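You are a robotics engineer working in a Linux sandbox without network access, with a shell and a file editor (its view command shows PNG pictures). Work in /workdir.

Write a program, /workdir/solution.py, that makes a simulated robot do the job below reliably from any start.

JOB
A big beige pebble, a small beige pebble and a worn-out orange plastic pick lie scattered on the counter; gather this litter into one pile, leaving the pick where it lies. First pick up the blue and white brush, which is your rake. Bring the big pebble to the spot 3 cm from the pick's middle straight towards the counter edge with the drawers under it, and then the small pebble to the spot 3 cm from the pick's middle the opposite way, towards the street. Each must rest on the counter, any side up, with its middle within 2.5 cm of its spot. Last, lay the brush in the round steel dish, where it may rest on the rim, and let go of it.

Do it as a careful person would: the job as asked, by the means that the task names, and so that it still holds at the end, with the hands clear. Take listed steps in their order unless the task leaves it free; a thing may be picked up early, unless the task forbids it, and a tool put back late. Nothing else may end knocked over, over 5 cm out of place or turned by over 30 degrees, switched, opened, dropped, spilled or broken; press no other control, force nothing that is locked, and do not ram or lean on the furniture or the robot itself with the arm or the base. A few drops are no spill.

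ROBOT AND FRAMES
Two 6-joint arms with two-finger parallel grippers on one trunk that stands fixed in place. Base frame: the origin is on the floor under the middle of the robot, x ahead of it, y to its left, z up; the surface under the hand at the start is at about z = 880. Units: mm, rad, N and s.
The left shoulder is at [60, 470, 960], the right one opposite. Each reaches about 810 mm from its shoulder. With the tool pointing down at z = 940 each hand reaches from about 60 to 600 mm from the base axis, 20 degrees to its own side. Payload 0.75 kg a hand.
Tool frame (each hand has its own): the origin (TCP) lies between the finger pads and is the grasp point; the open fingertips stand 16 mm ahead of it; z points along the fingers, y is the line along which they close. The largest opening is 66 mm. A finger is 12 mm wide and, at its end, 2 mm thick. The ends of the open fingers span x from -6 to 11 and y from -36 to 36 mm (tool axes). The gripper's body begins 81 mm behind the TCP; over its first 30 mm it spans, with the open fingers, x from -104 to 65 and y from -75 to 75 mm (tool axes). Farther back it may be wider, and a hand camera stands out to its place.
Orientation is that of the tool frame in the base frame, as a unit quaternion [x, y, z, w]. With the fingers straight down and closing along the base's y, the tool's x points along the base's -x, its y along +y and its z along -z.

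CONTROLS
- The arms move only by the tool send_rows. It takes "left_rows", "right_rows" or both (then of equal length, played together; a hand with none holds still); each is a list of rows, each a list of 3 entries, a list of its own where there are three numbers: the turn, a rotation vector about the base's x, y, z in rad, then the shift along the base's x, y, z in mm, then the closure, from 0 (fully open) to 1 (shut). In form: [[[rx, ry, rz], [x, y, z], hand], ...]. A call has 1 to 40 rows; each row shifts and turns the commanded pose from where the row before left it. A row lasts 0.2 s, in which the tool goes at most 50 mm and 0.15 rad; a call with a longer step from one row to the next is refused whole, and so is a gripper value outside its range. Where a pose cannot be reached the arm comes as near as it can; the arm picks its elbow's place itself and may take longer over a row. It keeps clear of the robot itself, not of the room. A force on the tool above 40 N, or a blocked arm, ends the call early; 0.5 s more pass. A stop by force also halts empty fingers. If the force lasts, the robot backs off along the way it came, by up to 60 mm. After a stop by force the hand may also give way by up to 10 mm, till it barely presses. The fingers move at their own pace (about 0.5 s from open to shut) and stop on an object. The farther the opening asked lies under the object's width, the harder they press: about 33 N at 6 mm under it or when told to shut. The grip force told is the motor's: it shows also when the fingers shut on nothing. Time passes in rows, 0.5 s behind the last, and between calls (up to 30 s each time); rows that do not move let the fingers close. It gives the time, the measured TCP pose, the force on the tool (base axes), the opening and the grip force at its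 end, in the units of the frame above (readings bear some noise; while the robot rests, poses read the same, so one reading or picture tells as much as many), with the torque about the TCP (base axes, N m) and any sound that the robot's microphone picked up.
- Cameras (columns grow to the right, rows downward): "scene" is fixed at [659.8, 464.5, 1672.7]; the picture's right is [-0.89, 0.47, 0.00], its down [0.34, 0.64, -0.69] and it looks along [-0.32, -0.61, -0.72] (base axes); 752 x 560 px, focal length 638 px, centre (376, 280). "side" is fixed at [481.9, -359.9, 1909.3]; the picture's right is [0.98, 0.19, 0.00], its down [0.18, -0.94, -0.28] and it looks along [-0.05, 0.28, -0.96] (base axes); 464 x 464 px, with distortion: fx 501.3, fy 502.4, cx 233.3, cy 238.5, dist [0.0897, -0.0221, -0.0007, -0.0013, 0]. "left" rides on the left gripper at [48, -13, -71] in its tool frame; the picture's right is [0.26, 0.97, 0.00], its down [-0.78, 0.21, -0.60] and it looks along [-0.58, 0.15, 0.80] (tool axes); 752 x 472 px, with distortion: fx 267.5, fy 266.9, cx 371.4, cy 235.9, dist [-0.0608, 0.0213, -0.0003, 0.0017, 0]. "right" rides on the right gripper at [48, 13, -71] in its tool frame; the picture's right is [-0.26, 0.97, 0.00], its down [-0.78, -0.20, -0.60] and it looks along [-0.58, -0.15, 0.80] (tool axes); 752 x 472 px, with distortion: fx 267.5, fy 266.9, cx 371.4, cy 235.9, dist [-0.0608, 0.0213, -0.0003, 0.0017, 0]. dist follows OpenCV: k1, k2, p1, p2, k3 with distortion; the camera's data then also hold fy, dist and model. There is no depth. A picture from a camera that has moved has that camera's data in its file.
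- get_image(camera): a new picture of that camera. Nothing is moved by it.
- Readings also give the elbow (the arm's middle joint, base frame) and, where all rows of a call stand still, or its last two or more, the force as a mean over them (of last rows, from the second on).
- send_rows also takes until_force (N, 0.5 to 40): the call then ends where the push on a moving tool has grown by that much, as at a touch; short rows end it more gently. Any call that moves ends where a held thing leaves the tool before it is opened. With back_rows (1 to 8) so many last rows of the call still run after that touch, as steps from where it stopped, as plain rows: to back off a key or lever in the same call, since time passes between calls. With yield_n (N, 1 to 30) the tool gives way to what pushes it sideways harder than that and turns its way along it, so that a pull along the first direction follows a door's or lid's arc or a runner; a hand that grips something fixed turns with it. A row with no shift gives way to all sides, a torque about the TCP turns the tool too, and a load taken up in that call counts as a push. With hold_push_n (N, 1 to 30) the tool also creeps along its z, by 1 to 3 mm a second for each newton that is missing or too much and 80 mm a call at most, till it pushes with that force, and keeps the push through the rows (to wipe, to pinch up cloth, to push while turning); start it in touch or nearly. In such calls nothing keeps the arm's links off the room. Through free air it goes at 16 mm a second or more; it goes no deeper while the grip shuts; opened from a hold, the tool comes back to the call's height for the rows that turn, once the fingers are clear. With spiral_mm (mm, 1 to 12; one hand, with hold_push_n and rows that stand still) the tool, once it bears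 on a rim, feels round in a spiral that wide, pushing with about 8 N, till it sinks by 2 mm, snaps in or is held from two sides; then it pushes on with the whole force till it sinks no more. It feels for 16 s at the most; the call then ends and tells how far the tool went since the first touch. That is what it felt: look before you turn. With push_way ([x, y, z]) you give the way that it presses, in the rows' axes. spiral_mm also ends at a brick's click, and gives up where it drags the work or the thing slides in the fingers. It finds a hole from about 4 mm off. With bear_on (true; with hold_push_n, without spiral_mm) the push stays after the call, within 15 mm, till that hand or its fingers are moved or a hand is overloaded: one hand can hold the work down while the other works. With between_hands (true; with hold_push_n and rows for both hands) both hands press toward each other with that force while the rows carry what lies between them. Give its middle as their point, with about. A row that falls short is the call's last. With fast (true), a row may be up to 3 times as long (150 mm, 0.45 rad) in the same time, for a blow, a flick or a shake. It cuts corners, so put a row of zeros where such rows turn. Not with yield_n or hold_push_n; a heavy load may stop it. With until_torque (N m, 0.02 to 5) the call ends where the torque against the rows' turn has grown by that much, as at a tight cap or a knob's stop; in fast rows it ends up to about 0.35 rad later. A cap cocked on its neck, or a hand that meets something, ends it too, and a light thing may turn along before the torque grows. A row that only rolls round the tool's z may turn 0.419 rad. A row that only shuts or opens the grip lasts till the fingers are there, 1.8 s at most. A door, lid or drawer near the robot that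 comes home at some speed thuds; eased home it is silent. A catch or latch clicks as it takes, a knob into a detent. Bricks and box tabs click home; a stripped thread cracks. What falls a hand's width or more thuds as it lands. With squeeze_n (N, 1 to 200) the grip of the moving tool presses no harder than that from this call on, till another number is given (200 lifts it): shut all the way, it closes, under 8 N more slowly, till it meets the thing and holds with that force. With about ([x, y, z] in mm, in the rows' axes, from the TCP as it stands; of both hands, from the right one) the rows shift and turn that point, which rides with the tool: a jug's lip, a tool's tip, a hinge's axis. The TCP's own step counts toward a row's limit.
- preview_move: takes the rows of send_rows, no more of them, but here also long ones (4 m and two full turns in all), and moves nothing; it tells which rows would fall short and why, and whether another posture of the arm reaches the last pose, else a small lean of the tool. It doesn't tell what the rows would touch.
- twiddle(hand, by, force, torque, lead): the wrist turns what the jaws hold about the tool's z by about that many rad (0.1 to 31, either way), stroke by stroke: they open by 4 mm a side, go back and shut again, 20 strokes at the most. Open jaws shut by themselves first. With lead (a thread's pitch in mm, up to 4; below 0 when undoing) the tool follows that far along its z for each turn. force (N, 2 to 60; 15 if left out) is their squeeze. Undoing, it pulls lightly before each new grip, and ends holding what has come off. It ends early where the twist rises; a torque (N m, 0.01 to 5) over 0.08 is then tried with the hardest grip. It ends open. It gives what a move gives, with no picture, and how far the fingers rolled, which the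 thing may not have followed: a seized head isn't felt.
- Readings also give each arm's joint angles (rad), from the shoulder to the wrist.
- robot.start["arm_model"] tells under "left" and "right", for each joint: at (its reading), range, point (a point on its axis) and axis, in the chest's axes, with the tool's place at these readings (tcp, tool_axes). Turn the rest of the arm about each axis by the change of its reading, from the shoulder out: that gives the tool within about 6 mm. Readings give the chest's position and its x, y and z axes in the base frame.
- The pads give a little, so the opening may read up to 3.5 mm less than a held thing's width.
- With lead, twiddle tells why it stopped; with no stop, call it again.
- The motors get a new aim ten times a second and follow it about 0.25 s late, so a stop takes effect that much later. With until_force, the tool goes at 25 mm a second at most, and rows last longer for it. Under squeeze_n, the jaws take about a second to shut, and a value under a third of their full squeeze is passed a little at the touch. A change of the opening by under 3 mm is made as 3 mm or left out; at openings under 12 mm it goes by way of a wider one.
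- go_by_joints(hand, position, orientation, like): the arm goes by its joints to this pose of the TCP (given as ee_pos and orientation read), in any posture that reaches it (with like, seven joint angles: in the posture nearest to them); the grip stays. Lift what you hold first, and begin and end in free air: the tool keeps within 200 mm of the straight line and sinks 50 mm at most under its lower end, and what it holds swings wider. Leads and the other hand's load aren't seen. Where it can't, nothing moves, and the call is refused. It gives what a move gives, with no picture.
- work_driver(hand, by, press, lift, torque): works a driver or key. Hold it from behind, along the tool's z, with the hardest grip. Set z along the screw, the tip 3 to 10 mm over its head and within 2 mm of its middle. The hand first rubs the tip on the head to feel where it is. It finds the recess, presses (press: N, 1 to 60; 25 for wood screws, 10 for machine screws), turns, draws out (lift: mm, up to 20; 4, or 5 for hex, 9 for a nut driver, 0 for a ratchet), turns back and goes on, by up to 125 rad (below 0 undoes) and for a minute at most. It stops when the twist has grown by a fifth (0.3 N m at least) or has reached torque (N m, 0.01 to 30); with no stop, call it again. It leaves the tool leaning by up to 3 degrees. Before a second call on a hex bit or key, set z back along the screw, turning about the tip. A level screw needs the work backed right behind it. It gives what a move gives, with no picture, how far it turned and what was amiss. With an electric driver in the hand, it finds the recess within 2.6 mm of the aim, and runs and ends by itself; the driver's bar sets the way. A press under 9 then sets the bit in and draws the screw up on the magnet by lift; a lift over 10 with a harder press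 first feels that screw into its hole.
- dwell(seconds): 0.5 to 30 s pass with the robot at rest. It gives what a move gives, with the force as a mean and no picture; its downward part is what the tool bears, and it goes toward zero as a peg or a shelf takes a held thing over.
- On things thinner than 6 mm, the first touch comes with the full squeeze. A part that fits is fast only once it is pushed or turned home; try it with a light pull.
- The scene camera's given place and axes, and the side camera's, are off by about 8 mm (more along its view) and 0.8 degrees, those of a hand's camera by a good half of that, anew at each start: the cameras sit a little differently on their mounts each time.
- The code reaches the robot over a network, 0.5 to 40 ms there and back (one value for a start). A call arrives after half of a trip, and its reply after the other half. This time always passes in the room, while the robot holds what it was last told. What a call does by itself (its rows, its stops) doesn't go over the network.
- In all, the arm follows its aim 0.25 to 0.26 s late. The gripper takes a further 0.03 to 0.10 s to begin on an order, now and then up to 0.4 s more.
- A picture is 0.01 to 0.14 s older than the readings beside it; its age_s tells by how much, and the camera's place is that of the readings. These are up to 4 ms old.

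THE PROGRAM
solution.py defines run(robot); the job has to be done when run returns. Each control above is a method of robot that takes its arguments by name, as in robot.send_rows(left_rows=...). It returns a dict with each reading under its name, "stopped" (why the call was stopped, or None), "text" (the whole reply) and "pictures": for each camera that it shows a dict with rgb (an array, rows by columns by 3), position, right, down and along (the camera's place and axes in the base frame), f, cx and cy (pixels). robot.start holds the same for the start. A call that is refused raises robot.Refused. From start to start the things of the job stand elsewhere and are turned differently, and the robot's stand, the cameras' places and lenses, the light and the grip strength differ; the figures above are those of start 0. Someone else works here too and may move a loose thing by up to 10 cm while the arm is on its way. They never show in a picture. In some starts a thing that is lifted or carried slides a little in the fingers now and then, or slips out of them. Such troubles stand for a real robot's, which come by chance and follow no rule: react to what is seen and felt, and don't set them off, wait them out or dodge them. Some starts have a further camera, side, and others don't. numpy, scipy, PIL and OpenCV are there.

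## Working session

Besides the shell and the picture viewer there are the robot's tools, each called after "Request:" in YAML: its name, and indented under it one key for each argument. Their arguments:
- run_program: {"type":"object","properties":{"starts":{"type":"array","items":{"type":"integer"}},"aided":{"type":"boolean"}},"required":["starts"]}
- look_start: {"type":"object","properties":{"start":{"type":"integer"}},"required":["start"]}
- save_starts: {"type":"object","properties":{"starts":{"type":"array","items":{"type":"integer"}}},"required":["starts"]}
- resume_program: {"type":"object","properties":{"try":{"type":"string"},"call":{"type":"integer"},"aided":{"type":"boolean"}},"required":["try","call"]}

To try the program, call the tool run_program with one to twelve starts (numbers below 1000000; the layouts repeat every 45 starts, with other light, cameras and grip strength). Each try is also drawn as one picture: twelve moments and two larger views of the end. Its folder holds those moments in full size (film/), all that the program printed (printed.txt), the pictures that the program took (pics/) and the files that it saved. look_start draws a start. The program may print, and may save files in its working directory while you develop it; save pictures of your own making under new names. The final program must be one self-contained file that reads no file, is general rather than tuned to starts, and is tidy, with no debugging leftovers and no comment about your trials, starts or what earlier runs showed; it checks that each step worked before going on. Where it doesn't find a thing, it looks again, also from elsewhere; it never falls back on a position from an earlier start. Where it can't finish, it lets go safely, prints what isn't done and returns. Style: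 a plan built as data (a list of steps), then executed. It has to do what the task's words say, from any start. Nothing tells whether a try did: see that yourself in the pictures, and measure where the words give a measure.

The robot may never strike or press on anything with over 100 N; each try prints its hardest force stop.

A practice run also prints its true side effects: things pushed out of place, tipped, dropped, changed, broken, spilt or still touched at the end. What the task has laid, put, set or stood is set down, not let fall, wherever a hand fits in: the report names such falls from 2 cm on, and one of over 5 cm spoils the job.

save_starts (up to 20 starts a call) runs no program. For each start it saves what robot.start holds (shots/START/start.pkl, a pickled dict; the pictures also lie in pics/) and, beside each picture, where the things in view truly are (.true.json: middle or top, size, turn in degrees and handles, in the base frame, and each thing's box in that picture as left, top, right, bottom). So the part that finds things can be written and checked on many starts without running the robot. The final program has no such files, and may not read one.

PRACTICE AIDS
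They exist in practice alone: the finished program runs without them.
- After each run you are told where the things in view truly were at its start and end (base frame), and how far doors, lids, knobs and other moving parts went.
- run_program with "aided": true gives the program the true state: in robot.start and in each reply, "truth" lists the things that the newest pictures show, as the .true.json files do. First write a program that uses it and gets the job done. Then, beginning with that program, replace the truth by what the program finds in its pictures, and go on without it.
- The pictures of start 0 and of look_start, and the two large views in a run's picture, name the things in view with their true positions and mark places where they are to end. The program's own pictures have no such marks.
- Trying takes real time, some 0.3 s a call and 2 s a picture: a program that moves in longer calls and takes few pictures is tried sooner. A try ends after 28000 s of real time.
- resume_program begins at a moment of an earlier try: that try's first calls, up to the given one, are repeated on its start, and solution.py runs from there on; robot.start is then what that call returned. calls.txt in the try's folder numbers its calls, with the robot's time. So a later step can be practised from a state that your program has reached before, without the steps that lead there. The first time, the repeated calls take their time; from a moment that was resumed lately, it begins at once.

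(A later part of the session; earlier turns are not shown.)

```bash
cd /workdir && cat src/b_see.py
```

```text
# -------------------------------------------------------------------------------- seeing

class Shot:
    """A picture with the pose (place, axes) of the camera that took it."""

    def __init__(self, picture, pose=None):
        self.rgb = picture.get("rgb")
        self.pose = pose or (np.array(picture["position"], float), camera_axes(picture))
        self.focal = np.array([picture["f"], picture.get("fy", picture["f"])])
        self.centre = np.array([picture["cx"], picture["cy"]])
        self.lens = picture.get("dist", np.zeros(5))

    def local(self, points):
        return (points - self.pose[0]) @ self.pose[1]

    def pixels(self, local):
        """The pixels of points given in the camera's axes; far outside if behind it."""
        x, y = np.moveaxis(np.clip(local[..., :2] / np.maximum(local[..., 2:], 1e-3), -3, 3), -1, 0)
        k1, k2, p1, p2, k3 = self.lens
        r2 = x * x + y * y
        gain = 1 + r2 * (k1 + r2 * (k2 + r2 * k3))
        uv = np.stack([x * gain + 2 * p1 * x * y + p2 * (r2 + 2 * x * x),
                       y * gain + p1 * (r2 + 2 * y * y) + 2 * p2 * x * y], -1)
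        return np.where(((local[..., 2] > 5) & (r2 < 3.6))[..., None], uv * self.focal + self.centre, -1e4)


def above_fingers(local):
    """Whether points in the hand camera's axes show in the part of its picture that no finger hides."""
    x, y, z = np.moveaxis(local, -1, 0)
    return y < 0.2 * np.abs(x) - 0.28 * z


def behind_brush(local):
    """Whether points in the hand camera's axes may be hidden by a brush in the fingers."""
    return np.abs(local[..., 0] + 0.11 * local[..., 2]) < 0.33 * local[..., 2]


def tints(rgb):
    """Brightness, yellowness and redness."""
    r, g, b = np.moveaxis(rgb.astype(np.float32), -1, 0)
    light = (r + g + b) / 3
    return light, ((r + g) / 2 - b) / (light + 15), (r - g) / (light + 15)


def blur(image, sigma):
    return cv2.GaussianBlur(image, (0, 0), sigma)


def without_lines(mask):
    """A mask less all that is under 5 cells wide."""
    disk = cv2.getStructuringElement(cv2.MORPH_ELLIPSE, (5, 5))
    return cv2.morphologyEx(mask.astype(np.uint8), cv2.MORPH_OPEN, disk) > 0


class Overhead:
    """A shot redrawn as seen from above on a level plane, 1 mm to the cell, x down the rows."""

    CORNER, SIZE = np.array([140.0, -680.0]), (720, 1060)

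    def __init__(self, shot, height):
        self.shot, self.height = shot, height
        local = shot.local(self.points(np.moveaxis(np.indices(self.SIZE), 0, -1))).astype(np.float32)
        u, v = np.moveaxis(shot.pixels(local).astype(np.float32), -1, 0)
        rows, columns = shot.rgb.shape[:2]
        self.steep = (shot.pose[0][2] - height) / norm(local)
        self.seen = (u > 1) & (u < columns - 2) & (v > 1) & (v < rows - 2) & (self.steep > 0.25)
        self.light, self.yellow, self.red = tints(cv2.remap(shot.rgb, u, v, cv2.INTER_LINEAR))
        self.white = np.percentile(self.light[self.seen], 75) if self.seen.any() else 255.0
        self.lit = self.seen & (self.light > 0.45 * self.white)
        self.finger = ~self.lit & ~above_fingers(local)

    def points(self, cells):
        return at_height(self.CORNER + cells, self.height)

    def against_counter(self, tint):
        """A tint less that of the bare counter nearby."""
        if not self.lit.any():
            return np.zeros_like(tint)
        bare = self.lit & (self.yellow < np.percentile(self.yellow[self.lit], 70) + 0.1)
        small = cv2.resize(tint, None, fx=0.25, fy=0.25, interpolation=cv2.INTER_AREA)
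        known = cv2.resize(bare.astype(np.float32), small.shape[::-1], interpolation=cv2.INTER_AREA) > 0.99
        nearest = ndimage.distance_transform_edt(~known, return_distances=False, return_indices=True)
        levels = np.clip(small[tuple(nearest)] * 250 + 100, 0, 255).round().astype(np.uint8)
        counter = (cv2.medianBlur(levels, 17).astype(np.float32) - 100) / 250
        return blur(np.where(self.light > 0.14 * self.white, tint - cv2.resize(counter, tint.shape[::-1]), 0), 0.8)

    def patches(self, strength, least, areas):
        """Patches that stand out, cut at half their strength: (window, mask, its cells)."""
        labels = ndimage.label(without_lines((strength > least) & self.seen))[0]
        for label, box in enumerate(ndimage.find_objects(labels), 1):
            window = tuple(slice(max(0, s.start - 10), s.stop + 10) for s in box)
            core = labels[window] == label
            if not areas[0] / 2 < core.sum() < areas[1] * 2:
                continue
            half = np.percentile(strength[window][core], 70) / 2
            parts = ndimage.label(without_lines((strength[window] > half) & self.seen[window]))[0]
            mask = ndimage.binary_fill_holes(parts == 1 + np.bincount(parts[core], minlength=2)[1:].argmax())
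            if areas[0] < mask.sum() < areas[1]:
                yield window, mask, np.argwhere(mask) + [window[0].start, window[1].start]

    def is_whole(self, window, mask):
        """Whether neither a finger nor the picture's border cuts into a patch."""
        away = ndimage.distance_transform_edt(~mask)
        hidden = without_lines(self.finger[window] & (away > 1))
        return (hidden & (away < 4)).sum() < 8 and self.seen[window][away < 3].all()


class Sighting:
    """A thing or a stretch of line in a shot, kept as rays so that it can be placed anew."""

    def __init__(self, kind, shot, points, size=0.0, whole=True):
        self.kind, self.shot, self.size, self.whole = kind, shot, size, whole
        self.rays, self.height = unit(shot.local(points)), points[..., 2].mean()

    @property
    def xy(self):
        place, axes = self.shot.pose
        rays = self.rays @ axes.T
        return place[:2] + rays[..., :2] * (self.height - place[2]) / rays[..., 2:]


def see_things(shot, height=TOP + 4.5):
    """The pick (orange), pebbles (beige) and the brush's grip (blue) on the bare counter."""
    view = Overhead(shot, height)
    yellow, red = view.against_counter(view.yellow), view.against_counter(view.red)
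    found = []
    for kind, strength, least in (("pick", red, 0.2), ("pebble", yellow * (blur(red, 1.5) < 0.21), 0.09)):
        for window, mask, cells in view.patches(strength, least, (110, 1100)):
            away = ndimage.distance_transform_edt(~mask)
            ring = (away > 2.5) & (away < 7) & view.lit[window]
            across, along = np.sqrt(np.linalg.eigvalsh(np.cov(cells.T)))
            if ring.sum() < 100 or along > 2.7 * across:
                continue
            beige, orange = np.median(yellow[window][mask]), np.median(red[window][mask])
            stain = np.percentile(np.abs(yellow[window][ring]), 70)
            steep, middle = view.steep[tuple(cells[len(cells) // 2])], view.points(cells.mean(0))
            size = len(cells) / (1 + 0.75 * np.sqrt(1 - steep ** 2) / steep)
            whole = view.is_whole(window, mask) and steep > 0.42
            if kind == "pick" and orange > 0.28 and beige > 0.3 and stain < 0.12 and 200 < len(cells) < 520:
                found.append(Sighting(kind, shot, middle, whole=whole))
                found[-1].height = TOP + 1
            if kind == "pebble" and 0.12 < beige < 0.35 and 0.2 < orange / beige < 0.75 and stain < 0.065 and 100 < size < 400:
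                found.append(Sighting(kind, shot, middle, size, whole))
    for window, mask, cells in view.patches(-yellow, 0.3, (450, 2200)):
        spread, axes = np.linalg.eigh(np.cov(cells.T))
        along = (cells - cells.mean(0)) @ axes[:, 1]
        if 45 < np.ptp(along) < 95 and spread[0] < 40 and np.median(red[window][mask]) > -0.5:
            whole = np.ptp(along) > 62 and view.is_whole(window, mask)
            found.append(Sighting("brush", shot, view.points(cells.mean(0)), whole=whole))
            found[-1].height += 2
            found[-1].heading = bearing(axes[:, 1] * np.sign((along ** 3).mean()))
    return found


def see_dish(shot, near=None):
    """The likeliest middle of the dish, from the circles of its rim and floor, and how well they fit."""
    x, y = np.mgrid[-80:81, -80:81]
    votes = 0
    for height, radius, weight in ((DISH_HEIGHT, DISH_RADIUS, 1.0), (2.0, DISH_RADIUS - 5, 0.5)):
        view = Overhead(shot, TOP + height)
        slope_x, slope_y = np.gradient(blur(np.log(view.light + 20), 1.2))
        slope = (slope_x + 1j * slope_y) * (cv2.erode(view.seen.astype(np.uint8), np.ones((9, 9))) > 0)
        edges = slope ** 2 / (np.abs(slope) ** 2 + 0.015 ** 2)
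        ring = np.exp(-((np.hypot(x, y) - radius) / 2.5) ** 2 - 2j * np.arctan2(y, x))
        votes += weight * fftconvolve(edges, ring / np.abs(ring).sum(), "same").real
    places = Overhead.CORNER + np.moveaxis(np.indices(votes.shape), 0, -1)
    if near is not None:
        votes[norm(places - near) > 110] = 0
    return places.reshape(-1, 2)[votes.argmax()], votes.max()


def see_blue_end(shot, mount, expected, angles):
    """The ray, in the tool frame, to one end of the held brush's blue grip, or None.

    The end is the sharpest change from blue to white along the top of the brush. It is
    sought at a run of angles from where it is expected, which begins on the blue side.
    """
    x, y, z = expected - mount[0]
    reach, pitch = np.hypot(x, z), np.arctan2(z, -x) + angles
    across = np.linspace(-3.5, 1.5, 11)
    rounded = pitch[:, None] + 0.07 * across ** 2 / reach
    strip = np.stack(np.broadcast_arrays(-np.cos(rounded), (y + across) / reach, np.sin(rounded)), -1)
    u, v = np.moveaxis(shot.pixels(reach * strip @ mount[1]).astype(np.float32), -1, 0)
    colours = ndimage.gaussian_filter1d(cv2.remap(shot.rgb, u, v, cv2.INTER_LINEAR).mean(1), 3, axis=0)
    red, _, blue = colours.T
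    end = 12 + np.argmax(np.gradient(red - 0.5 * blue)[12:-12])
    blueness = (blue - red) / (blue + red + 20)
    if blueness[end - 12] < blueness[end + 12] + 0.02 or red[end + 12] < 1.1 * red[end - 12]:
        return None
    return np.array([-np.cos(pitch[end]), 0.0, np.sin(pitch[end])])


def see_lines(shot):
    """The counter's front edge (dark to light) and the seam behind it (a thin dark line)."""
    view = Overhead(shot, TOP)
    light = cv2.GaussianBlur(view.light, (0, 0), sigmaX=2, sigmaY=0.8) + 1
    before, behind = np.roll(light, 6, 0), np.roll(light, -6, 0)
    usable = (cv2.erode(view.seen.astype(np.uint8), np.ones((15, 7))) > 0) & (view.steep > 0.35)
    usable &= np.roll(view.lit, -6, 0)
    step = (np.roll(light, -1, 0) - np.roll(light, 1, 0)) / behind * (before < 0.6 * behind)
    groove = (np.minimum(before, behind) - light) / np.maximum(before, behind) * np.roll(view.lit, 6, 0)
    found = []
    for kind, strength in (("edge", step), ("seam", groove)):
        peaks = (strength > 0.09) & (strength == ndimage.maximum_filter1d(strength, 9, 0)) & usable
        ends = straight_run(np.argwhere(peaks[:, ::3]) * [1.0, 3.0])
        if ends is not None:
            found.append(Sighting(kind, shot, view.points(ends)))
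    return found


def straight_run(cells):
    """The ends of the longest straight run of cells that goes roughly along y, or None."""
    if len(cells) < 40:
        return None
    x, y = cells.T
    slopes = np.arange(-0.2, 0.2, 0.004)
    votes = [np.convolve(np.bincount((x - s * y + 300).astype(int), minlength=1400), np.ones(3), "same")
             for s in slopes]
    best, offset = np.unravel_index(np.argmax(votes), np.shape(votes))
    line = slopes[best], offset - 299.5
    for tolerance in (3.0, 1.5):
        on = np.abs(np.polyval(line, y) - x) < tolerance
        if on.sum() < 40:
            return None
        line = np.polyfit(y[on], x[on], 1)
    ends = np.percentile(y[on], [8, 92])
    return np.c_[np.polyval(line, ends), ends]


def gather(sightings, radius):
    """Sightings grouped by place, the largest group first."""
    groups, left = [], list(sightings)
    while left:
        places = np.array([s.xy for s in left])
        near = norm(places[:, None] - places) < radius
        near = near[near.sum(1).argmax()]
        groups.append([s for s, n in zip(left, near) if n])
        left = [s for s, n in zip(left, near) if not n]
    return groups


def middle_of(group):
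    return np.median([s.xy for s in group], axis=0)


def size_of(group):
    return np.median([s.size for s in group])


def find_lines(sightings):
    """The sightings of the edge and of the seam that most shots agree on, and their x."""
    chosen, offsets, nearest = [], [], 0.0
    for kind, span in (("edge", (150, 360)), ("seam", (200, 330))):
        lines = [s for s in sightings if s.kind == kind and span[0] < s.xy[:, 0].mean() - nearest < span[1]]
        x = np.array([s.xy[:, 0].mean() for s in lines])
        nearest = np.median(x) if lines else 0.0
        chosen += [s for s, at in zip(lines, x) if abs(at - nearest) < 50]
        offsets.append(nearest)
    if sum(s.kind == "edge" for s in chosen) < 2:
        raise Setback("the counter's edge is not to be seen")
    return chosen, offsets


def calibrate(arm, shots, sightings):
    """Fit the arm's errors so that all shots agree on the things and lines on the counter.

    Returns the edge as (its x at y = 0, its slope) and the median misfit in pixels.
    """
    q = np.array([shot.joints for shot in shots])
    count = len(arm.ERROR_SIZE)
    lines, offsets = find_lines(sightings)
    line_shot = np.array([shots.index(s.shot) for s in lines])
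    line_kind = np.array([s.kind == "seam" for s in lines], int)
    line_rays = np.array([s.rays for s in lines])
    edge = np.r_[offsets, 0.0]

    def misfits(x):
        arm.set_errors(x[:count] * arm.ERROR_SIZE)
        place, axes = arm.camera(arm.pose(q))
        marks = at_height(x[count + 3:].reshape(-1, 2)[mark], heights)
        things = (unit(apply(axes[mark_shot].mT, marks - place[mark_shot])) - mark_rays)[:, :2]
        on_line = at_height(np.c_[x[count + line_kind], 0 * line_kind], TOP)
        normal = unit(np.cross([x[count + 2] / 1000, 1, 0], on_line - place[line_shot]))
        along = apply(line_rays, apply(axes[line_shot].mT, normal))
        return 300 * np.r_[things * weights[:, None], along]

    def softened(x):
        off = misfits(x)
        excess = (norm(off)[:, None] / scale) ** 2 + 1e-9
        return np.r_[np.ravel(off * np.sqrt(np.log1p(excess) / excess)), 0.4 * x[:count]]

    for radius, scale, kinds in ((90, 10.0, ("pick", "brush")), (20, 2.0, ("pick", "brush", "pebble")),
                                 (8, 1.0, ("pick", "brush", "pebble"))):
        groups = [g for kind in kinds
                  for g in gather([s for s in sightings if s.kind == kind and s.whole], radius) if len(g) > 1]
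        if not groups:
            raise Setback("nothing on the counter was seen twice")
        members = [s for g in groups for s in g]
        mark = np.repeat(np.arange(len(groups)), [len(g) for g in groups])
        mark_shot = np.array([shots.index(s.shot) for s in members])
        mark_rays, heights = np.array([s.rays for s in members]), np.array([s.height for s in members])
        weights = np.array([{"pick": 1.0, "pebble": 0.8, "brush": 0.3}[s.kind] for s in members])
        x = np.r_[arm.errors / arm.ERROR_SIZE, edge, np.ravel([middle_of(g) for g in groups])]
        x = least_squares(softened, x, x_scale="jac", max_nfev=40).x
        misfit, edge = np.median(norm(misfits(x))), x[count:count + 3]
        for shot in shots:
            shot.pose = arm.camera(arm.pose(shot.joints))
    return (edge[0], edge[2] / 1000), misfit
```

```bash
cd /workdir && cat src/c_move.py
```

```text
# -------------------------------------------------------------------------------- moving

class Hand:
    """Moves the right hand through calibrated poses and keeps its latest readings."""

    def __init__(self, robot):
        self.robot, self.arm = robot, Arm(robot.start)
        self.closure = 0.0
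        self.going = np.ones(6)
        self.note(robot.start)

    def note(self, reply):
        axes = Rotation.from_quat(reply["right_orientation"]).as_matrix()
        self.q = self.arm.stated_joints((np.array(reply["right_ee_pos"]), axes))
        self.width, self.stopped = reply["right_width"], reply["stopped"]

    @property
    def pose(self):
        return self.arm.pose(self.q)

    def follow(self, path, **options):
        """Go along joint angles, a row to each. A joint's slack is taken up before it turns back."""
        ways, going, farthest = [], self.going, self.q
        for q in path:
            going = np.where((q - farthest) * going < -0.0008, -going, going)
            farthest = np.where((q - farthest) * going > 0, q, farthest)
            ways.append(going)
        path = np.vstack([self.q, self.q, path])
        place, axes = self.arm.stated_pose(path + self.arm.lead(path, np.array([self.going, *ways, going])))
        turns = Rotation.from_matrix(axes[1:] @ axes[:-1].mT).as_rotvec()
        rows = []
        for rotation, shift in zip(turns, np.diff(place, axis=0)):
            parts = int(max(norm(rotation) / 0.14, norm(shift) / 48)) + 1
            rows += [[list(rotation / parts), list(shift / parts), self.closure]] * parts
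        self.going = going
        for first in range(0, len(rows), 40):
            self.note(self.robot.send_rows(right_rows=rows[first:first + 40], **options))
            if self.stopped:
                break

    def straight(self, pose, step=25.0, **options):
        """Go straight to a pose, so many mm to the row."""
        place, axes = self.pose
        rotation = Rotation.from_matrix(pose[1] @ axes.T).as_rotvec()
        count = int(max(norm(pose[0] - place), 300 * norm(rotation)) / step) + 1
        part = np.arange(1, count + 1)[:, None] / count
        self.follow(self.arm.joints((place + part * (pose[0] - place), spin(part * rotation) @ axes)), **options)

    def shift(self, by, step=25.0, **options):
        self.straight((self.pose[0] + by, self.pose[1]), step, **options)

    def grip(self, closure, ease=0.0):
        """Open or shut the fingers, after easing the arm's aim upwards by so many mm."""
        rows = [[[0.0] * 3, list(ease * UP), self.closure]] + [[[0.0] * 3, [0.0] * 3, closure]] * 2
        self.closure = closure
        self.note(self.robot.send_rows(right_rows=rows))

    def look(self):
        picture = self.robot.get_image(camera="right")["pictures"]["right"]
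        q = self.arm.joints_of_picture(picture)
        shot = Shot(picture, self.arm.camera(self.arm.pose(q)))
        shot.joints = q
        return shot
```

```bash
cd /workdir && cat src/d_plan.py
```

```text
# ------------------------------------------------------------------------------ planning

class Grip:
    """How the brush sits in the fingers: it may slide along them and tip between the pads."""

    def __init__(self, mount, tool, brush_middle):
        """Begin with the brush still on the counter, the middle of its blue grip at a known place."""
        pads, heading = tool[0] + tool[1] @ PAD, unit(-tool[1][:2, 0])
        self.mount, self.height = mount, pads[2] - TOP
        self.lean = np.arctan2(-tool[1][2, 0], -tool[1][2, 2])
        self.at = BLUE_ENDS[:, 0].mean() + (pads[:2] - brush_middle) @ heading
        self.span = np.ptp(BLUE_ENDS[:, 0])
        self.blind_looks = 0

    @property
    def pose(self):
        """The brush's pose in the tool frame."""
        return posed(aimed(0.0, 0.0, self.lean).T, [self.at, 0.0, self.height], PAD)

    def rays(self, shot, leeway):
        near, far = carried(self.pose, BLUE_ENDS)
        return (see_blue_end(shot, self.mount, near, np.arange(-0.12, 0.15, 0.001)),
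                see_blue_end(shot, self.mount, far, np.arange(1.5 * leeway, -leeway, -0.001)))

    def crossing(self, ray, end, lean):
        """How far ahead of the pads a ray meets the height of a blue end, at this lean to the tool."""
        axes = aimed(0.0, 0.0, lean)
        camera, ray = axes @ (self.mount[0] - PAD), axes @ ray
        return camera[..., 0] + ray[..., 0] * (BLUE_ENDS[end, 2] - self.height - camera[..., 2]) / ray[..., 2]

    def confirm(self, shot):
        """Whether the blue grip shows between the fingers. Notes where, and how long it looks."""
        near = self.rays(shot, 0.03)[0]
        if near is None:
            return False
        self.at = BLUE_ENDS[0, 0] - self.crossing(near, 0, self.lean)
        far = self.rays(shot, 0.03)[1]
        if far is not None:
            span = self.crossing(far, 1, self.lean) - self.crossing(near, 0, self.lean)
            self.span = np.clip(span, self.span - 4, self.span + 4)
        return True

    def update(self, shot):
        """Take over the lean and place at which the blue grip in a shot has its known length."""
        near, far = self.rays(shot, 0.075)
        self.blind_looks += 1
        if near is not None and far is not None:
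            leans = np.arctan2(far[2], -far[0]) - np.linspace(1.0, 0.05, 200)
            self.lean = np.interp(self.span, self.crossing(far, 1, leans) - self.crossing(near, 0, leans), leans)
            self.at = BLUE_ENDS[0, 0] - self.crossing(near, 0, self.lean)
            self.blind_looks = 0

    def tool_for(self, brush_pose):
        return compose(brush_pose, inverse(self.pose))


class Planner:
    """Knows where things are and chooses views, ways, grasps and strokes that keep clear of them."""

    # The hand as balls (x, y, z, radius) in the tool frame, the fingertips first.
    HAND = np.array([[2, 14, 6, 11], [2, -14, 6, 11], [0, 24, -30, 18], [0, -24, -30, 18],
                     [0, 38, -62, 24], [0, -38, -62, 24], [0, 55, -98, 26], [0, -55, -98, 26],
                     [0, 0, -110, 45], [-82, 0, -102, 30], [50, 13, -82, 27], [0, 0, -190, 48]], float)
    BRUSH = np.array([[along, 0, 6, 6] for along in np.linspace(6, BRUSH_LENGTH - 6, 16)])
    WORK_DEPTH = 335.0       # behind this, the counter is crowded with tall things

    def __init__(self, arm):
        self.arm = arm
        self.edge = (220.0, 0.0)
        self.headroom = 110.0    # kept over the counter until the arm is calibrated
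        self.places = {}
        self.grip = None

    def depth(self, points):
        """How far points are behind the counter's edge."""
        return points[..., 0] - self.edge[0] - self.edge[1] * points[..., 1]

    def inwards(self):
        return unit(np.array([1.0, -self.edge[1]]))

    def spot(self, name):
        return self.places["pick"] + SPOT[name] * self.inwards()

    # -- keeping clear

    def obstacles(self, but):
        """Rows of (least depth, least y, most depth, most y, rounding, height)."""
        far, back = 2000.0, self.WORK_DEPTH
        lane = self.places["dish"][1] if "dish" in self.places else -far
        rows = [(back, lane + 82, far, far, 0, 230), (back - 35, lane + 160, far, far, 0, 14),
                (back - 25, -far, far, lane - 82, 0, 98), (back - 45, -far, far, max(lane - 260, -480), 0, 240),
                (back + 190, -far, far, far, 0, far), (-far, -far, far, -650, 0, far)]
        for name in RADIUS:
            if name in self.places and name not in but:
                rows.append((self.depth(self.places[name]), self.places[name][1]) * 2 + (RADIUS[name], HEIGHT[name]))
        return np.array(rows)

    def gaps(self, points, radii, but=()):
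        """How far balls are from the nearest obstacle; a gap above one counts double."""
        boxes = self.obstacles(but)
        flat = np.stack([self.depth(points), points[..., 1]], -1)[..., None, :]
        beside = norm(flat - np.clip(flat, boxes[:, :2], boxes[:, 2:4])) - boxes[:, 4] - radii[..., None]
        above = 2 * ((points[..., 2] - radii)[..., None] - TOP - boxes[:, 5])
        return np.maximum(beside, above).min(-1)

    def is_open(self, xy):
        """Whether a place is on the open part of the counter."""
        return (0 < self.depth(xy) < self.WORK_DEPTH + 30 and xy[1] < 400
                and self.gaps(at_height(xy, TOP + 20), np.zeros(()), but=RADIUS) > 0)

    def clearance(self, poses, but=(), working=False):
        """The least gap around the hand and what it holds. At work, brush and fingertips may touch down."""
        balls, low = self.HAND, np.arange(len(self.HAND)) < 2
        if self.grip:
            balls = np.r_[balls, np.c_[carried(self.grip.pose, self.BRUSH[:, :3]), self.BRUSH[:, 3]]]
            low = np.r_[low, np.ones(len(self.BRUSH), bool)]
        points, radii = carried(poses, balls[:, :3]), balls[:, 3]
        over = 2 * (points[..., 2] - radii - TOP - self.headroom) + np.where(low & working, 100, 0)
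        return np.minimum(self.gaps(points, radii, but), over).min(-1)

    def strain(self, poses):
        """The cost of coming near the end of the arm's reach; endless beyond it."""
        slack = self.arm.slack(self.arm.joints(poses))
        return np.where(slack < 0, np.inf, 0.6 * shortfall(slack, 0.15))

    def effort(self, q, poses):
        return np.abs(self.arm.joints(poses) - q) @ [0.5, 0.3, 0.3, 0.15, 0.15, 0.15]

    def overhang(self, poses):
        """Whether the brush would hang beyond the counter's edge."""
        return self.depth(carried(compose(poses, self.grip.pose), np.array([[80.0, 0, 0]]))[..., 0, :]) < 10

    def way_between(self, q, goal):
        """Joint angles, row by row, that lead to the goal in the lowest arch that is clear."""
        part = np.linspace(0, 1, 41)[:, None]
        arch = np.sin(np.pi * part) ** 0.7 * [0, -1.0, 0, 0, 1.0, 0]
        paths = q + part * (goal - q) + np.arange(0, 0.8, 0.05)[:, None, None] * arch
        paths = np.clip(paths, self.arm.limits[:, 0] + 0.02, self.arm.limits[:, 1] - 0.02)
        gaps = self.clearance(self.arm.pose(paths))
        wanted = np.minimum(np.minimum(gaps[0, 0] + 150 * part, gaps[0, -1] + 150 * (1 - part)) - 4, 44)
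        path = paths[np.argmin(np.maximum(wanted[:, 0] - gaps, 0).max(1).round())]
        place, axes = self.arm.pose(path)
        turned = Rotation.from_matrix(axes[1:] @ axes[:-1].mT).magnitude()
        rows = np.r_[0, np.cumsum(np.maximum(norm(np.diff(place, axis=0)) / 28, turned / 0.11) + 1e-6)]
        marks = np.linspace(0, rows[-1], int(rows[-1]) + 2)[1:]
        return np.stack([np.interp(marks, rows, joint) for joint in path.T], -1)

    # -- views

    def in_sight(self, poses, points):
        """Whether points on the counter show clear of the fingers and of the brush's tail."""
        camera = self.arm.camera(poses)
        rays = points - camera[0][..., None, :]
        local = rays @ camera[1]
        x, y, z = np.moveaxis(local, -1, 0)
        framed = (np.abs(x) < 1.15 * z) & (y > -0.78 * z) & (rays[..., 2] < -0.5 * norm(rays))
        return framed & above_fingers(local) & ~(behind_brush(local) & (self.grip is not None))

    def view_of(self, q, target, also=(), unlike=(), ranges=(170, 220, 290, 370)):
        """A pose from which the camera sees a place well, others too if it can, unlike earlier views."""
        heading, roll, lean, distance, side = grid(np.arange(-3.0, 3.2, 0.25), (-0.25, 0, 0.25),
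                                                   (-0.1, 0.1, 0.3, 0.5, 0.7), ranges, (0, 1))
        across = np.array([-0.62, 0.42] if self.grip else [-0.2, 0.1])[side]
        axes = aimed(heading, roll, lean)
        rays = unit(np.c_[across, np.full((len(side), 2), [-0.42, 1.0])]) @ self.arm.mount[1].T
        poses = posed(axes, self.arm.mount[0] + distance[:, None] * rays, at_height(target, TOP))
        steep = -apply(axes, rays)[:, 2]
        cost = (self.strain(poses) + self.effort(q, poses) + distance / 250 + 2.5 * (1 - steep)
                + 20 * shortfall(steep - 0.45, 0.15) + 50 * shortfall(self.clearance(poses), 40))
        if len(also):
            cost -= 0.5 * self.in_sight(poses, at_height(also, TOP)).sum(-1)
        for earlier in unlike:
            cost += 2.5 * np.exp(-(norm(self.arm.joints(poses) - earlier) / 1.2) ** 2)
        if self.grip:
            cost += 0.6 * self.overhang(poses) + (poses[0][:, 2] - TOP) / 200
        return self.best(poses, cost, "no view of the counter is within reach")

    @staticmethod
    def best(poses, cost, otherwise, most=25):
        if not cost.min() < most:
            raise Trouble(otherwise)
        return one_of(poses, cost.argmin())

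    # -- taking and laying the brush

    def wanted_lean(self):
        """How far the fingers should lean towards the brush's head; a far dish needs more."""
        return np.interp(self.places["dish"][0], (620, 680), LEANS)

    def grasp(self, middle, heading):
        """The tool pose that takes the brush by its blue grip, with the fingertips on the counter."""
        upright, askew, at = grid(np.arange(0, 0.6, 0.05), (0, -0.12, 0.12), GRIP_AT + np.array([0, -8, 12, 24]))
        tips = middle + (at - BLUE_ENDS[:, 0].mean())[:, None] * way(heading)
        poses = posed(aimed(heading + askew, 0.0, self.wanted_lean() - upright), FINGERTIP, at_height(tips, TOP))
        cost = 3 * upright + 4 * np.abs(askew) + np.abs(at - GRIP_AT) / 15
        for height in (0, 60):
            cost += self.strain(raised(poses, height))
            cost += 12 * shortfall(self.clearance(raised(poses, height), working=True), 20)
        return self.best(poses, cost, "the brush lies where it cannot be taken")

    def resting_place(self, q):
        """The tool pose that lays the brush on a free part of the counter, to take it anew."""
        depth, y, heading = grid((90, 130, 170), np.arange(-400, 100, 40), np.arange(-3.0, 3.2, 0.3))
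        brush = posed(sloped(heading, 0.0, 0.01), [80.0, 0, 0], at_height(np.c_[self.edge[0] + depth, y], TOP + 2))
        poses = self.grip.tool_for(brush)
        again = posed(aimed(heading, 0.0, self.wanted_lean()), PAD, brush[0] + apply(brush[1], [GRIP_AT, 0, 5]))
        cost = (self.effort(q, poses) + 20 * shortfall(self.clearance(poses, working=True), 45)
                + sum(self.strain(raised(pose, height)) for pose in (poses, again) for height in (0, 60)))
        return self.best(poses, cost, "there is no room to lay the brush down")

    def dish_place(self):
        """The tool pose that lays the brush's head in the dish and its handle on the rim."""
        heading, slope, reach = grid(np.arange(-1.6, 2.0, 0.08), (0.29, 0.24, 0.19, 0.14), (56, 50, 44))
        on_rim = BRUSH_LENGTH - (DISH_RADIUS + reach) / np.cos(slope)
        rim = at_height(self.places["dish"] - DISH_RADIUS * way(heading), TOP + DISH_HEIGHT + 1.5)
        poses = self.grip.tool_for(posed(sloped(heading, 0.0, slope), on_rim[:, None] * [1, 0, 0], rim))
        cost = 8 * (0.29 - slope) + (56 - reach) / 12
        for height in (0, 55):
            cost += self.strain(raised(poses, height))
            cost += 8 * shortfall(self.clearance(raised(poses, height), ["dish"], working=True), 30)
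        return self.best(poses, cost, "the dish is out of reach", 15)

    # -- raking

    def rake_poses(self, places, axes):
        """Tool poses that hold the brush with these axes, its head just over the counter at places."""
        corners = np.array([[BRUSH_LENGTH - 4 - RAKE_AT, side, 0.0] for side in (-4, 4)])
        height = TOP + 1.2 - (corners @ axes.mT)[..., 2].min(-1)
        return self.grip.tool_for(posed(axes, [RAKE_AT, 0, 0], at_height(places, height)))

    def stroke(self, name, start, end):
        """The best stroke for a pebble between two places: (cost, brush axes, the head's first and last place)."""
        length, direction = norm(end - start), unit(end - start)
        side, skew, roll, slope = grid((-1, 1), (0, -0.25, 0.25), (0, -0.2, 0.2, -0.4, 0.4), (0.08, 0.14, 0.21))
        axes = sloped(bearing(direction) + side * np.pi / 2 + skew, roll, slope)
        normal = way(bearing(direction) + skew)
        first, last = start - (RADIUS[name] + 16) * normal, end - (RADIUS[name] + 5) * normal
        part = np.linspace(0, 1, 3 + int(length / 15))
        poses = self.rake_poses(first + part[:, None, None] * (last - first), axes)
        cost = (2.5 * np.abs(roll) + 2.5 * np.abs(skew) + 5 * (slope - 0.08) + 0.4 * self.overhang(poses).mean(0)
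                + np.maximum(self.strain(poses), self.strain(raised(poses, 25))).max(0)
                + 15 * shortfall(self.clearance(poses, [name], working=True).min(0), 12))
        track = at_height(start + part[1:, None] * (end - start), TOP + RADIUS[name])
        room = np.minimum(self.gaps(track, np.full(len(track), RADIUS[name]), [name]), self.depth(track) - 10)
        risk = 8 * shortfall(room - 0.1 * length * part[1:], 8).max()
        best = cost.argmin()
        return 1 + length / 150 + risk + cost[best], axes[best], first[best], last[best]

    def next_stroke(self, name):
        """The first stroke of the cheapest chain of strokes that brings a pebble to its spot."""
        start, goal = self.places[name], self.spot(name) + np.sign(SPOT[name]) * 5 * self.inwards()
        goal = goal + self.inwards() * np.clip(22 - self.depth(goal), 0, 6)
        distance, angle = grid((25, 50, 90, 140, 190, 250, 310, 380), np.arange(24) * np.pi / 12)
        around = np.r_[goal + distance[:, None] * way(bearing(start - goal) + angle), start + 40 * way(angle[:24:2])]
        nodes = np.r_[[start, goal], around[(self.depth(around) > 22) & (self.depth(around) < self.WORK_DEPTH - 40)]]
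        lengths = norm(nodes[:, None] - nodes)
        costs = np.where((lengths < 112) & (lengths > 1), 1 + lengths / 150, np.inf)
        strokes = {}
        while True:
            total, onward = dijkstra(costs.T, indices=1, return_predecessors=True)
            if not total[0] < 80:
                raise Trouble(f"no stroke brings the {name} pebble nearer to its spot")
            chain = [(0, onward[0])]
            while chain[-1][1] != 1:
                chain.append((chain[-1][1], onward[chain[-1][1]]))
            if all(step in strokes for step in chain):
                return strokes[chain[0]][1:] + (nodes[onward[0]],)
            for a, b in chain:
                if (a, b) not in strokes:
                    strokes[a, b] = self.stroke(name, nodes[a], nodes[b])
                    costs[a, b] = strokes[a, b][0]
```

```bash
cd /workdir && cat src/e_job.py
```

```text
# ------------------------------------------------------------------------------- the job

class Job:
    """The steps of the job. Each looks for itself whether it has worked."""

    # Places (depth, y) whose views cover the open counter, and those where the dish may stand.
    ROUND = [(110, -380), (110, -190), (110, 0), (110, 150), (200, 120), (200, -30), (200, -200), (170, -360)]
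    BACK_ROW = [(360, -220), (360, -220), (360, -80), (360, -360)]
    KIND = {"big": "pebble", "small": "pebble", "pick": "pick", "brush": "brush"}
    AFAR = (290, 350, 420)
    OPEN, AJAR, NARROW, LOOSE, SHUT = 0.0, 0.3, 0.5, 0.72, 1.0

    def __init__(self, robot):
        self.robot, self.hand = robot, Hand(robot)
        self.arm = self.hand.arm
        self.planner = Planner(self.arm)
        self.places = self.planner.places
        self.shots, self.sightings = [], []
        self.brush_heading = 0.0
        self.doubted_dish = np.zeros(2)

    # -- moving and looking

    def check(self):
        if self.planner.grip and self.hand.width < 5:
            self.let_go()
            raise Setback("the brush has slipped out of the fingers")
        if self.hand.stopped:
            raise Setback(f"the arm was stopped ({self.hand.stopped})")

    def let_go(self):
        """Note that the brush is out of the hand, and where to look for it."""
        self.places["brush"] = carried(compose(self.hand.pose, self.planner.grip.pose), BLUE_ENDS).mean(0)[:2]
        self.planner.grip = None

    def travel(self, pose):
        self.hand.follow(self.planner.way_between(self.hand.q, self.arm.joints(pose)))
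        self.check()

    def go(self, pose, step):
        self.hand.straight(pose, step)
        self.check()

    def look(self):
        """Take a picture, and note in it how the brush now sits in the fingers."""
        shot = self.hand.look()
        if self.planner.grip:
            self.planner.grip.update(shot)
        return shot

    def view(self, target, **wishes):
        self.travel(self.planner.view_of(self.hand.q, target, **wishes))
        return self.look()

    def on_counter(self, depth, y):
        return np.array([self.planner.edge[0] + depth, y])

    def plausible(self, sightings, kind):
        return [s for s in sightings if s.kind == kind and self.planner.is_open(s.xy)
                and not (self.planner.grip and behind_brush(s.rays))]

    def note(self, name, group):
        self.places[name] = middle_of(group)
        if name == "brush":
            self.brush_heading = bearing(np.mean([way(s.heading) for s in group], axis=0))

    def search_round(self, name):
        """Views for a thing: where it was, from near and from afar, then over the whole counter."""
        last = self.places[name]
        others = sorted((self.on_counter(*place) for place in self.ROUND), key=lambda place: norm(place - last))
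        yield last, {}
        yield from cycle((place, {"ranges": self.AFAR}) for place in [last, last] + others)

    def find(self, *names):
        """Look until these things have been seen. One that has moved must be seen twice in its new place."""
        kinds = dict.fromkeys(self.KIND[name] for name in names + PILE)
        rounds = {name: self.search_round(name) for name in self.KIND}
        wanted, seen, strays, leads, views = list(names), set(), [], [], []
        for attempt in range(24):
            missing = [name for name in wanted if name not in seen]
            if not missing:
                return
            leads = [lead for lead in leads if lead.kind in [self.KIND[name] for name in missing]]
            target, wishes = (leads.pop().xy, {}) if leads and attempt % 3 else next(rounds[missing[0]])
            shot = self.view(target, also=[self.places[name] for name in missing], unlike=views, **wishes)
            views.append(shot.joints)
            sightings = see_things(shot)
            for kind in kinds:
                owners = [name for name in self.KIND if self.KIND[name] == kind]
                for sighting in sorted(self.plausible(sightings, kind), key=lambda s: s.whole):
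                    name = min(owners, key=lambda name: norm(self.places[name] - sighting.xy))
                    if norm(self.places[name] - sighting.xy) > 22:
                        leads.append(sighting)
                        if sighting.whole:
                            strays.append(sighting)
                            wanted += owners
                    elif sighting.whole:
                        self.note(name, [sighting])
                        seen.add(name)
                lost = [name for name in owners if name not in seen]
                groups = [g for g in gather([s for s in strays if s.kind == kind], 8) if len(g) > 1][:len(lost)]
                if len(groups) == len(lost):
                    for name, group in zip(lost, sorted(groups, key=size_of, reverse=True)):
                        self.note(name, group)
                        seen.add(name)
        raise Trouble("not to be found: " + ", ".join(sorted(set(wanted) - seen)))

    def find_dish(self):
        """Look until two views agree on the dish, or one agrees with where it was."""
        found, views = [self.places["dish"]] if "dish" in self.places else [], []
        for attempt in range(12):
            target = found[-1] if found and attempt % 4 < 3 else self.on_counter(*self.BACK_ROW[attempt % 4])
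            shot = self.view(target, unlike=views, ranges=self.AFAR)
            views.append(shot.joints)
            middle, fit = see_dish(shot)
            if fit > 0.45:
                if any(norm(middle - earlier) < 7 for earlier in found):
                    self.places["dish"] = middle
                    return
                found.append(middle)
        raise Trouble("the dish is not to be found")

    def astray(self):
        """The pebbles that a new look does not find at their spots."""
        self.find(*PILE)
        return [name for name in SPOT if norm(self.places[name] - self.planner.spot(name)) > 20]

    def brush_in_dish(self):
        """Whether a look finds the brush on the dish's rim, with its head and its middle inside."""
        views = []
        for _ in range(3):
            shot = self.view(self.places["brush"], unlike=views, ranges=self.AFAR)
            views.append(shot.joints)
            for sighting in see_things(shot, TOP + DISH_HEIGHT + 5):
                if sighting.kind == "brush":
                    middle_and_head = sighting.xy + np.outer([30, 110], way(sighting.heading))
                    if (norm(middle_and_head - self.places["dish"]) < DISH_RADIUS - 4).all():
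                        return True
        return False

    # -- the first look round

    def park_left_hand(self):
        shift = np.array([200.0, 520.0, 1100.0]) - self.robot.start["left_ee_pos"]
        count = int(norm(shift) / 40) + 1
        reply = self.robot.send_rows(left_rows=[[[0.0] * 3, list(shift / count), self.OPEN]] * count)
        if reply["left_ee_pos"][1] < 350:
            raise Trouble("the left hand is stuck over the counter")

    def add_view(self, target, **wishes):
        shot = self.view(target, also=[self.on_counter(0, target[1])],
                         unlike=[shot.joints for shot in self.shots], **wishes)
        self.shots.append(shot)
        self.sightings += see_things(shot) + see_lines(shot)

    def take_stock(self):
        """Calibrate the arm by all views so far, and note the things on which they agree."""
        self.planner.edge, misfit = calibrate(self.arm, self.shots, self.sightings)
        pebbles, picks, brushes = (
            [g for g in gather([s for s in self.plausible(self.sightings, kind) if s.whole], 8) if len(g) > 1]
            for kind in ("pebble", "pick", "brush"))
        # One pebble that was moved also makes two groups, but they follow each other in time.
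        times = [[self.shots.index(s.shot) for s in group] for group in pebbles]
        pairs = [(pebbles[a], pebbles[b]) for a, b in combinations(range(len(pebbles)), 2)
                 if times[a][0] <= times[b][-1] and times[b][0] <= times[a][-1]]
        if misfit > 1.0 or not (pairs and picks and brushes):
            raise Setback("not all things were seen on the counter")
        for name, group in zip(self.KIND, sorted(pairs[0], key=size_of, reverse=True) + [picks[0], brushes[0]]):
            self.note(name, group)

    def survey(self):
        """Look over the counter from afar, then at each thing from near by."""
        for depth, y in self.ROUND:
            self.add_view(self.on_counter(depth, y), ranges=self.AFAR[:2])
        self.take_stock()
        self.planner.headroom = 30.0
        for name in list(self.KIND)[::-1] + list(self.KIND):
            self.add_view(self.places[name])
        self.take_stock()
        self.planner.headroom = 0.0

    # -- the brush

    def take_brush(self, least_lean=0.15):
        """Have the brush well in hand; if it has slid too far, lay it down and take it anew."""
        grip = self.planner.grip
        if grip and not (20 < grip.at < 80 and least_lean < grip.lean < 0.76 and grip.blind_looks < 4):
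            self.lay_down(self.hover(self.planner.resting_place(self.hand.q))[0])
        if not self.planner.grip:
            self.pick_up()

    def pick_up(self):
        self.hand.grip(self.AJAR)
        self.find("brush")
        pose = self.planner.grasp(self.places["brush"], self.brush_heading)
        self.travel(raised(pose, 60))
        if not any(s.kind == "brush" and norm(s.xy - self.places["brush"]) < 6
                   and abs(wrap(s.heading - self.brush_heading)) < 0.12 for s in see_things(self.look())):
            raise Setback("the brush is no longer under the hand")
        self.hand.closure = self.NARROW
        for height, step in ((18, 15), (6, 6), (-1.2, 3)):
            self.go(raised(pose, height), step)
        self.hand.grip(self.SHUT, ease=4.0)
        grip = Grip(self.arm.mount, self.hand.pose, self.places["brush"])
        if not (7 < self.hand.width < 18 and grip.confirm(self.hand.look())):
            self.hand.grip(self.NARROW, ease=4.0)
            raise Setback("the fingers did not close on the brush")
        self.planner.grip = grip
        self.go(raised(pose, 35), 10)

    def hover(self, pose):
        """Go over a pose and look. Returns the pose, put right for a brush that has slid, and the shot."""
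        brush = compose(pose, self.planner.grip.pose)
        self.travel(raised(pose, 55))
        shot = self.look()
        return self.planner.grip.tool_for(brush), shot

    def lay_down(self, pose):
        """Lower the brush to where it rests, let go of it and lift the hand."""
        for height, step in ((14, 12), (5, 5), (0, 3)):
            self.go(raised(pose, height), step)
        self.let_go()
        self.hand.grip(self.LOOSE, ease=2.0)
        self.hand.grip(self.NARROW)
        self.hand.shift(55 * UP, 10)

    def put_brush_in_dish(self):
        if not self.planner.grip and norm(self.places["brush"] - self.places["dish"]) < 160 and self.brush_in_dish():
            return
        self.mend_pile()
        self.take_brush(self.planner.wanted_lean() - 0.15)
        self.find_dish()
        pose, shot = self.hover(self.planner.dish_place())
        dish = self.places["dish"]
        if norm(see_dish(shot, dish)[0] - dish) > 12 and norm(self.doubted_dish - dish) > 8:
            self.doubted_dish = dish
            raise Setback("the dish does not show under the brush")
        self.lay_down(pose)
        if not self.brush_in_dish():
            raise Setback("the brush does not lie in the dish")

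    # -- the pebbles

    def rake(self, name):
        """Rake a pebble to its spot, stroke by stroke, with a look before each."""
        for count in range(30):
            self.take_brush()
            self.find(name, *[other for other in PILE if norm(self.places[other] - self.places[name]) < 190])
            if norm(self.places[name] - self.planner.spot(name)) < min(11 + 0.4 * count, 19):
                return
            axes, first, last, end = self.planner.next_stroke(name)
            self.sweep(axes, first, last)
            self.places[name] = end
        raise Trouble(f"the {name} pebble does not stay at its spot")

    def sweep(self, axes, first, last):
        """Bring the brush's head down at one place, move it along the counter to another and lift it."""
        def pose(along, height):
            return raised(self.planner.rake_poses(first + along * unit(last - first), axes), height)

        length = norm(last - first)
        self.travel(pose(0, 24))
        self.look()
        self.go(pose(0, 5), 8)
        self.go(pose(4, 1.5), 4)
        self.go(pose(9, 0), 4)
        for along in np.linspace(9, length, 2 + int(length / 35))[1:]:
            self.go(pose(along, 0), 7)
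        self.go(pose(length - 6, 4), 6)
        self.go(pose(length - 8, 26), 12)

    def mend_pile(self):
        """Rake again what has been moved since it was raked."""
        for _ in range(4):
            names = self.astray()
            if not names:
                return
            for name in names:
                self.rake(name)
        raise Trouble("the pebbles do not stay at their spots")

    def check_pile(self):
        names = self.astray()
        if names:
            raise Trouble(f"the {names[0]} pebble is no longer at its spot")

    # -- getting clear

    def get_clear(self):
        """Lift the hand, which opens unless it holds the brush."""
        if not self.planner.grip:
            self.hand.closure = self.AJAR
        self.hand.shift(np.clip(TOP + 70 - self.hand.pose[0][2], 10, 60) * UP, 10)

    def give_up(self):
        """Lay the brush down, if it is held, and leave the hand open and clear."""
        try:
            self.get_clear()
            if self.planner.grip:
                self.lay_down(self.hover(self.planner.resting_place(self.hand.q))[0])
        except (Trouble, self.robot.Refused) as trouble:
            print(f"The brush could not be laid down: {trouble}.")


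PLAN = [
    ("move the left hand aside", Job.park_left_hand, ()),
    ("find the litter and the brush", Job.survey, ()),
    ("find the dish", Job.find_dish, ()),
    ("pick up the brush", Job.take_brush, ()),
    ("rake the big pebble to its spot", Job.rake, ("big",)),
    ("rake the small pebble to its spot", Job.rake, ("small",)),
    ("lay the brush in the dish", Job.put_brush_in_dish, ()),
    ("see that the pile still holds", Job.check_pile, ()),
    ("draw the hand clear", Job.get_clear, ()),
]


def carry_out(job, action, arguments, tries=10):
    for _ in range(tries - 1):
        try:
            return action(job, *arguments)
        except Setback as setback:
            print(f"Trying again: {setback}.")
            job.get_clear()
    return action(job, *arguments)


def run(robot):
    job = Job(robot)
    for done, (_, action, arguments) in enumerate(PLAN):
        try:
            carry_out(job, action, arguments)
        except (Trouble, robot.Refused) as trouble:
            job.give_up()
            print(f"Stopped: {trouble}. Not done: " + "; ".join(step[0] for step in PLAN[done:]) + ".")
            return
    print("Both pebbles lie by the pick and the brush lies in the dish.")
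```

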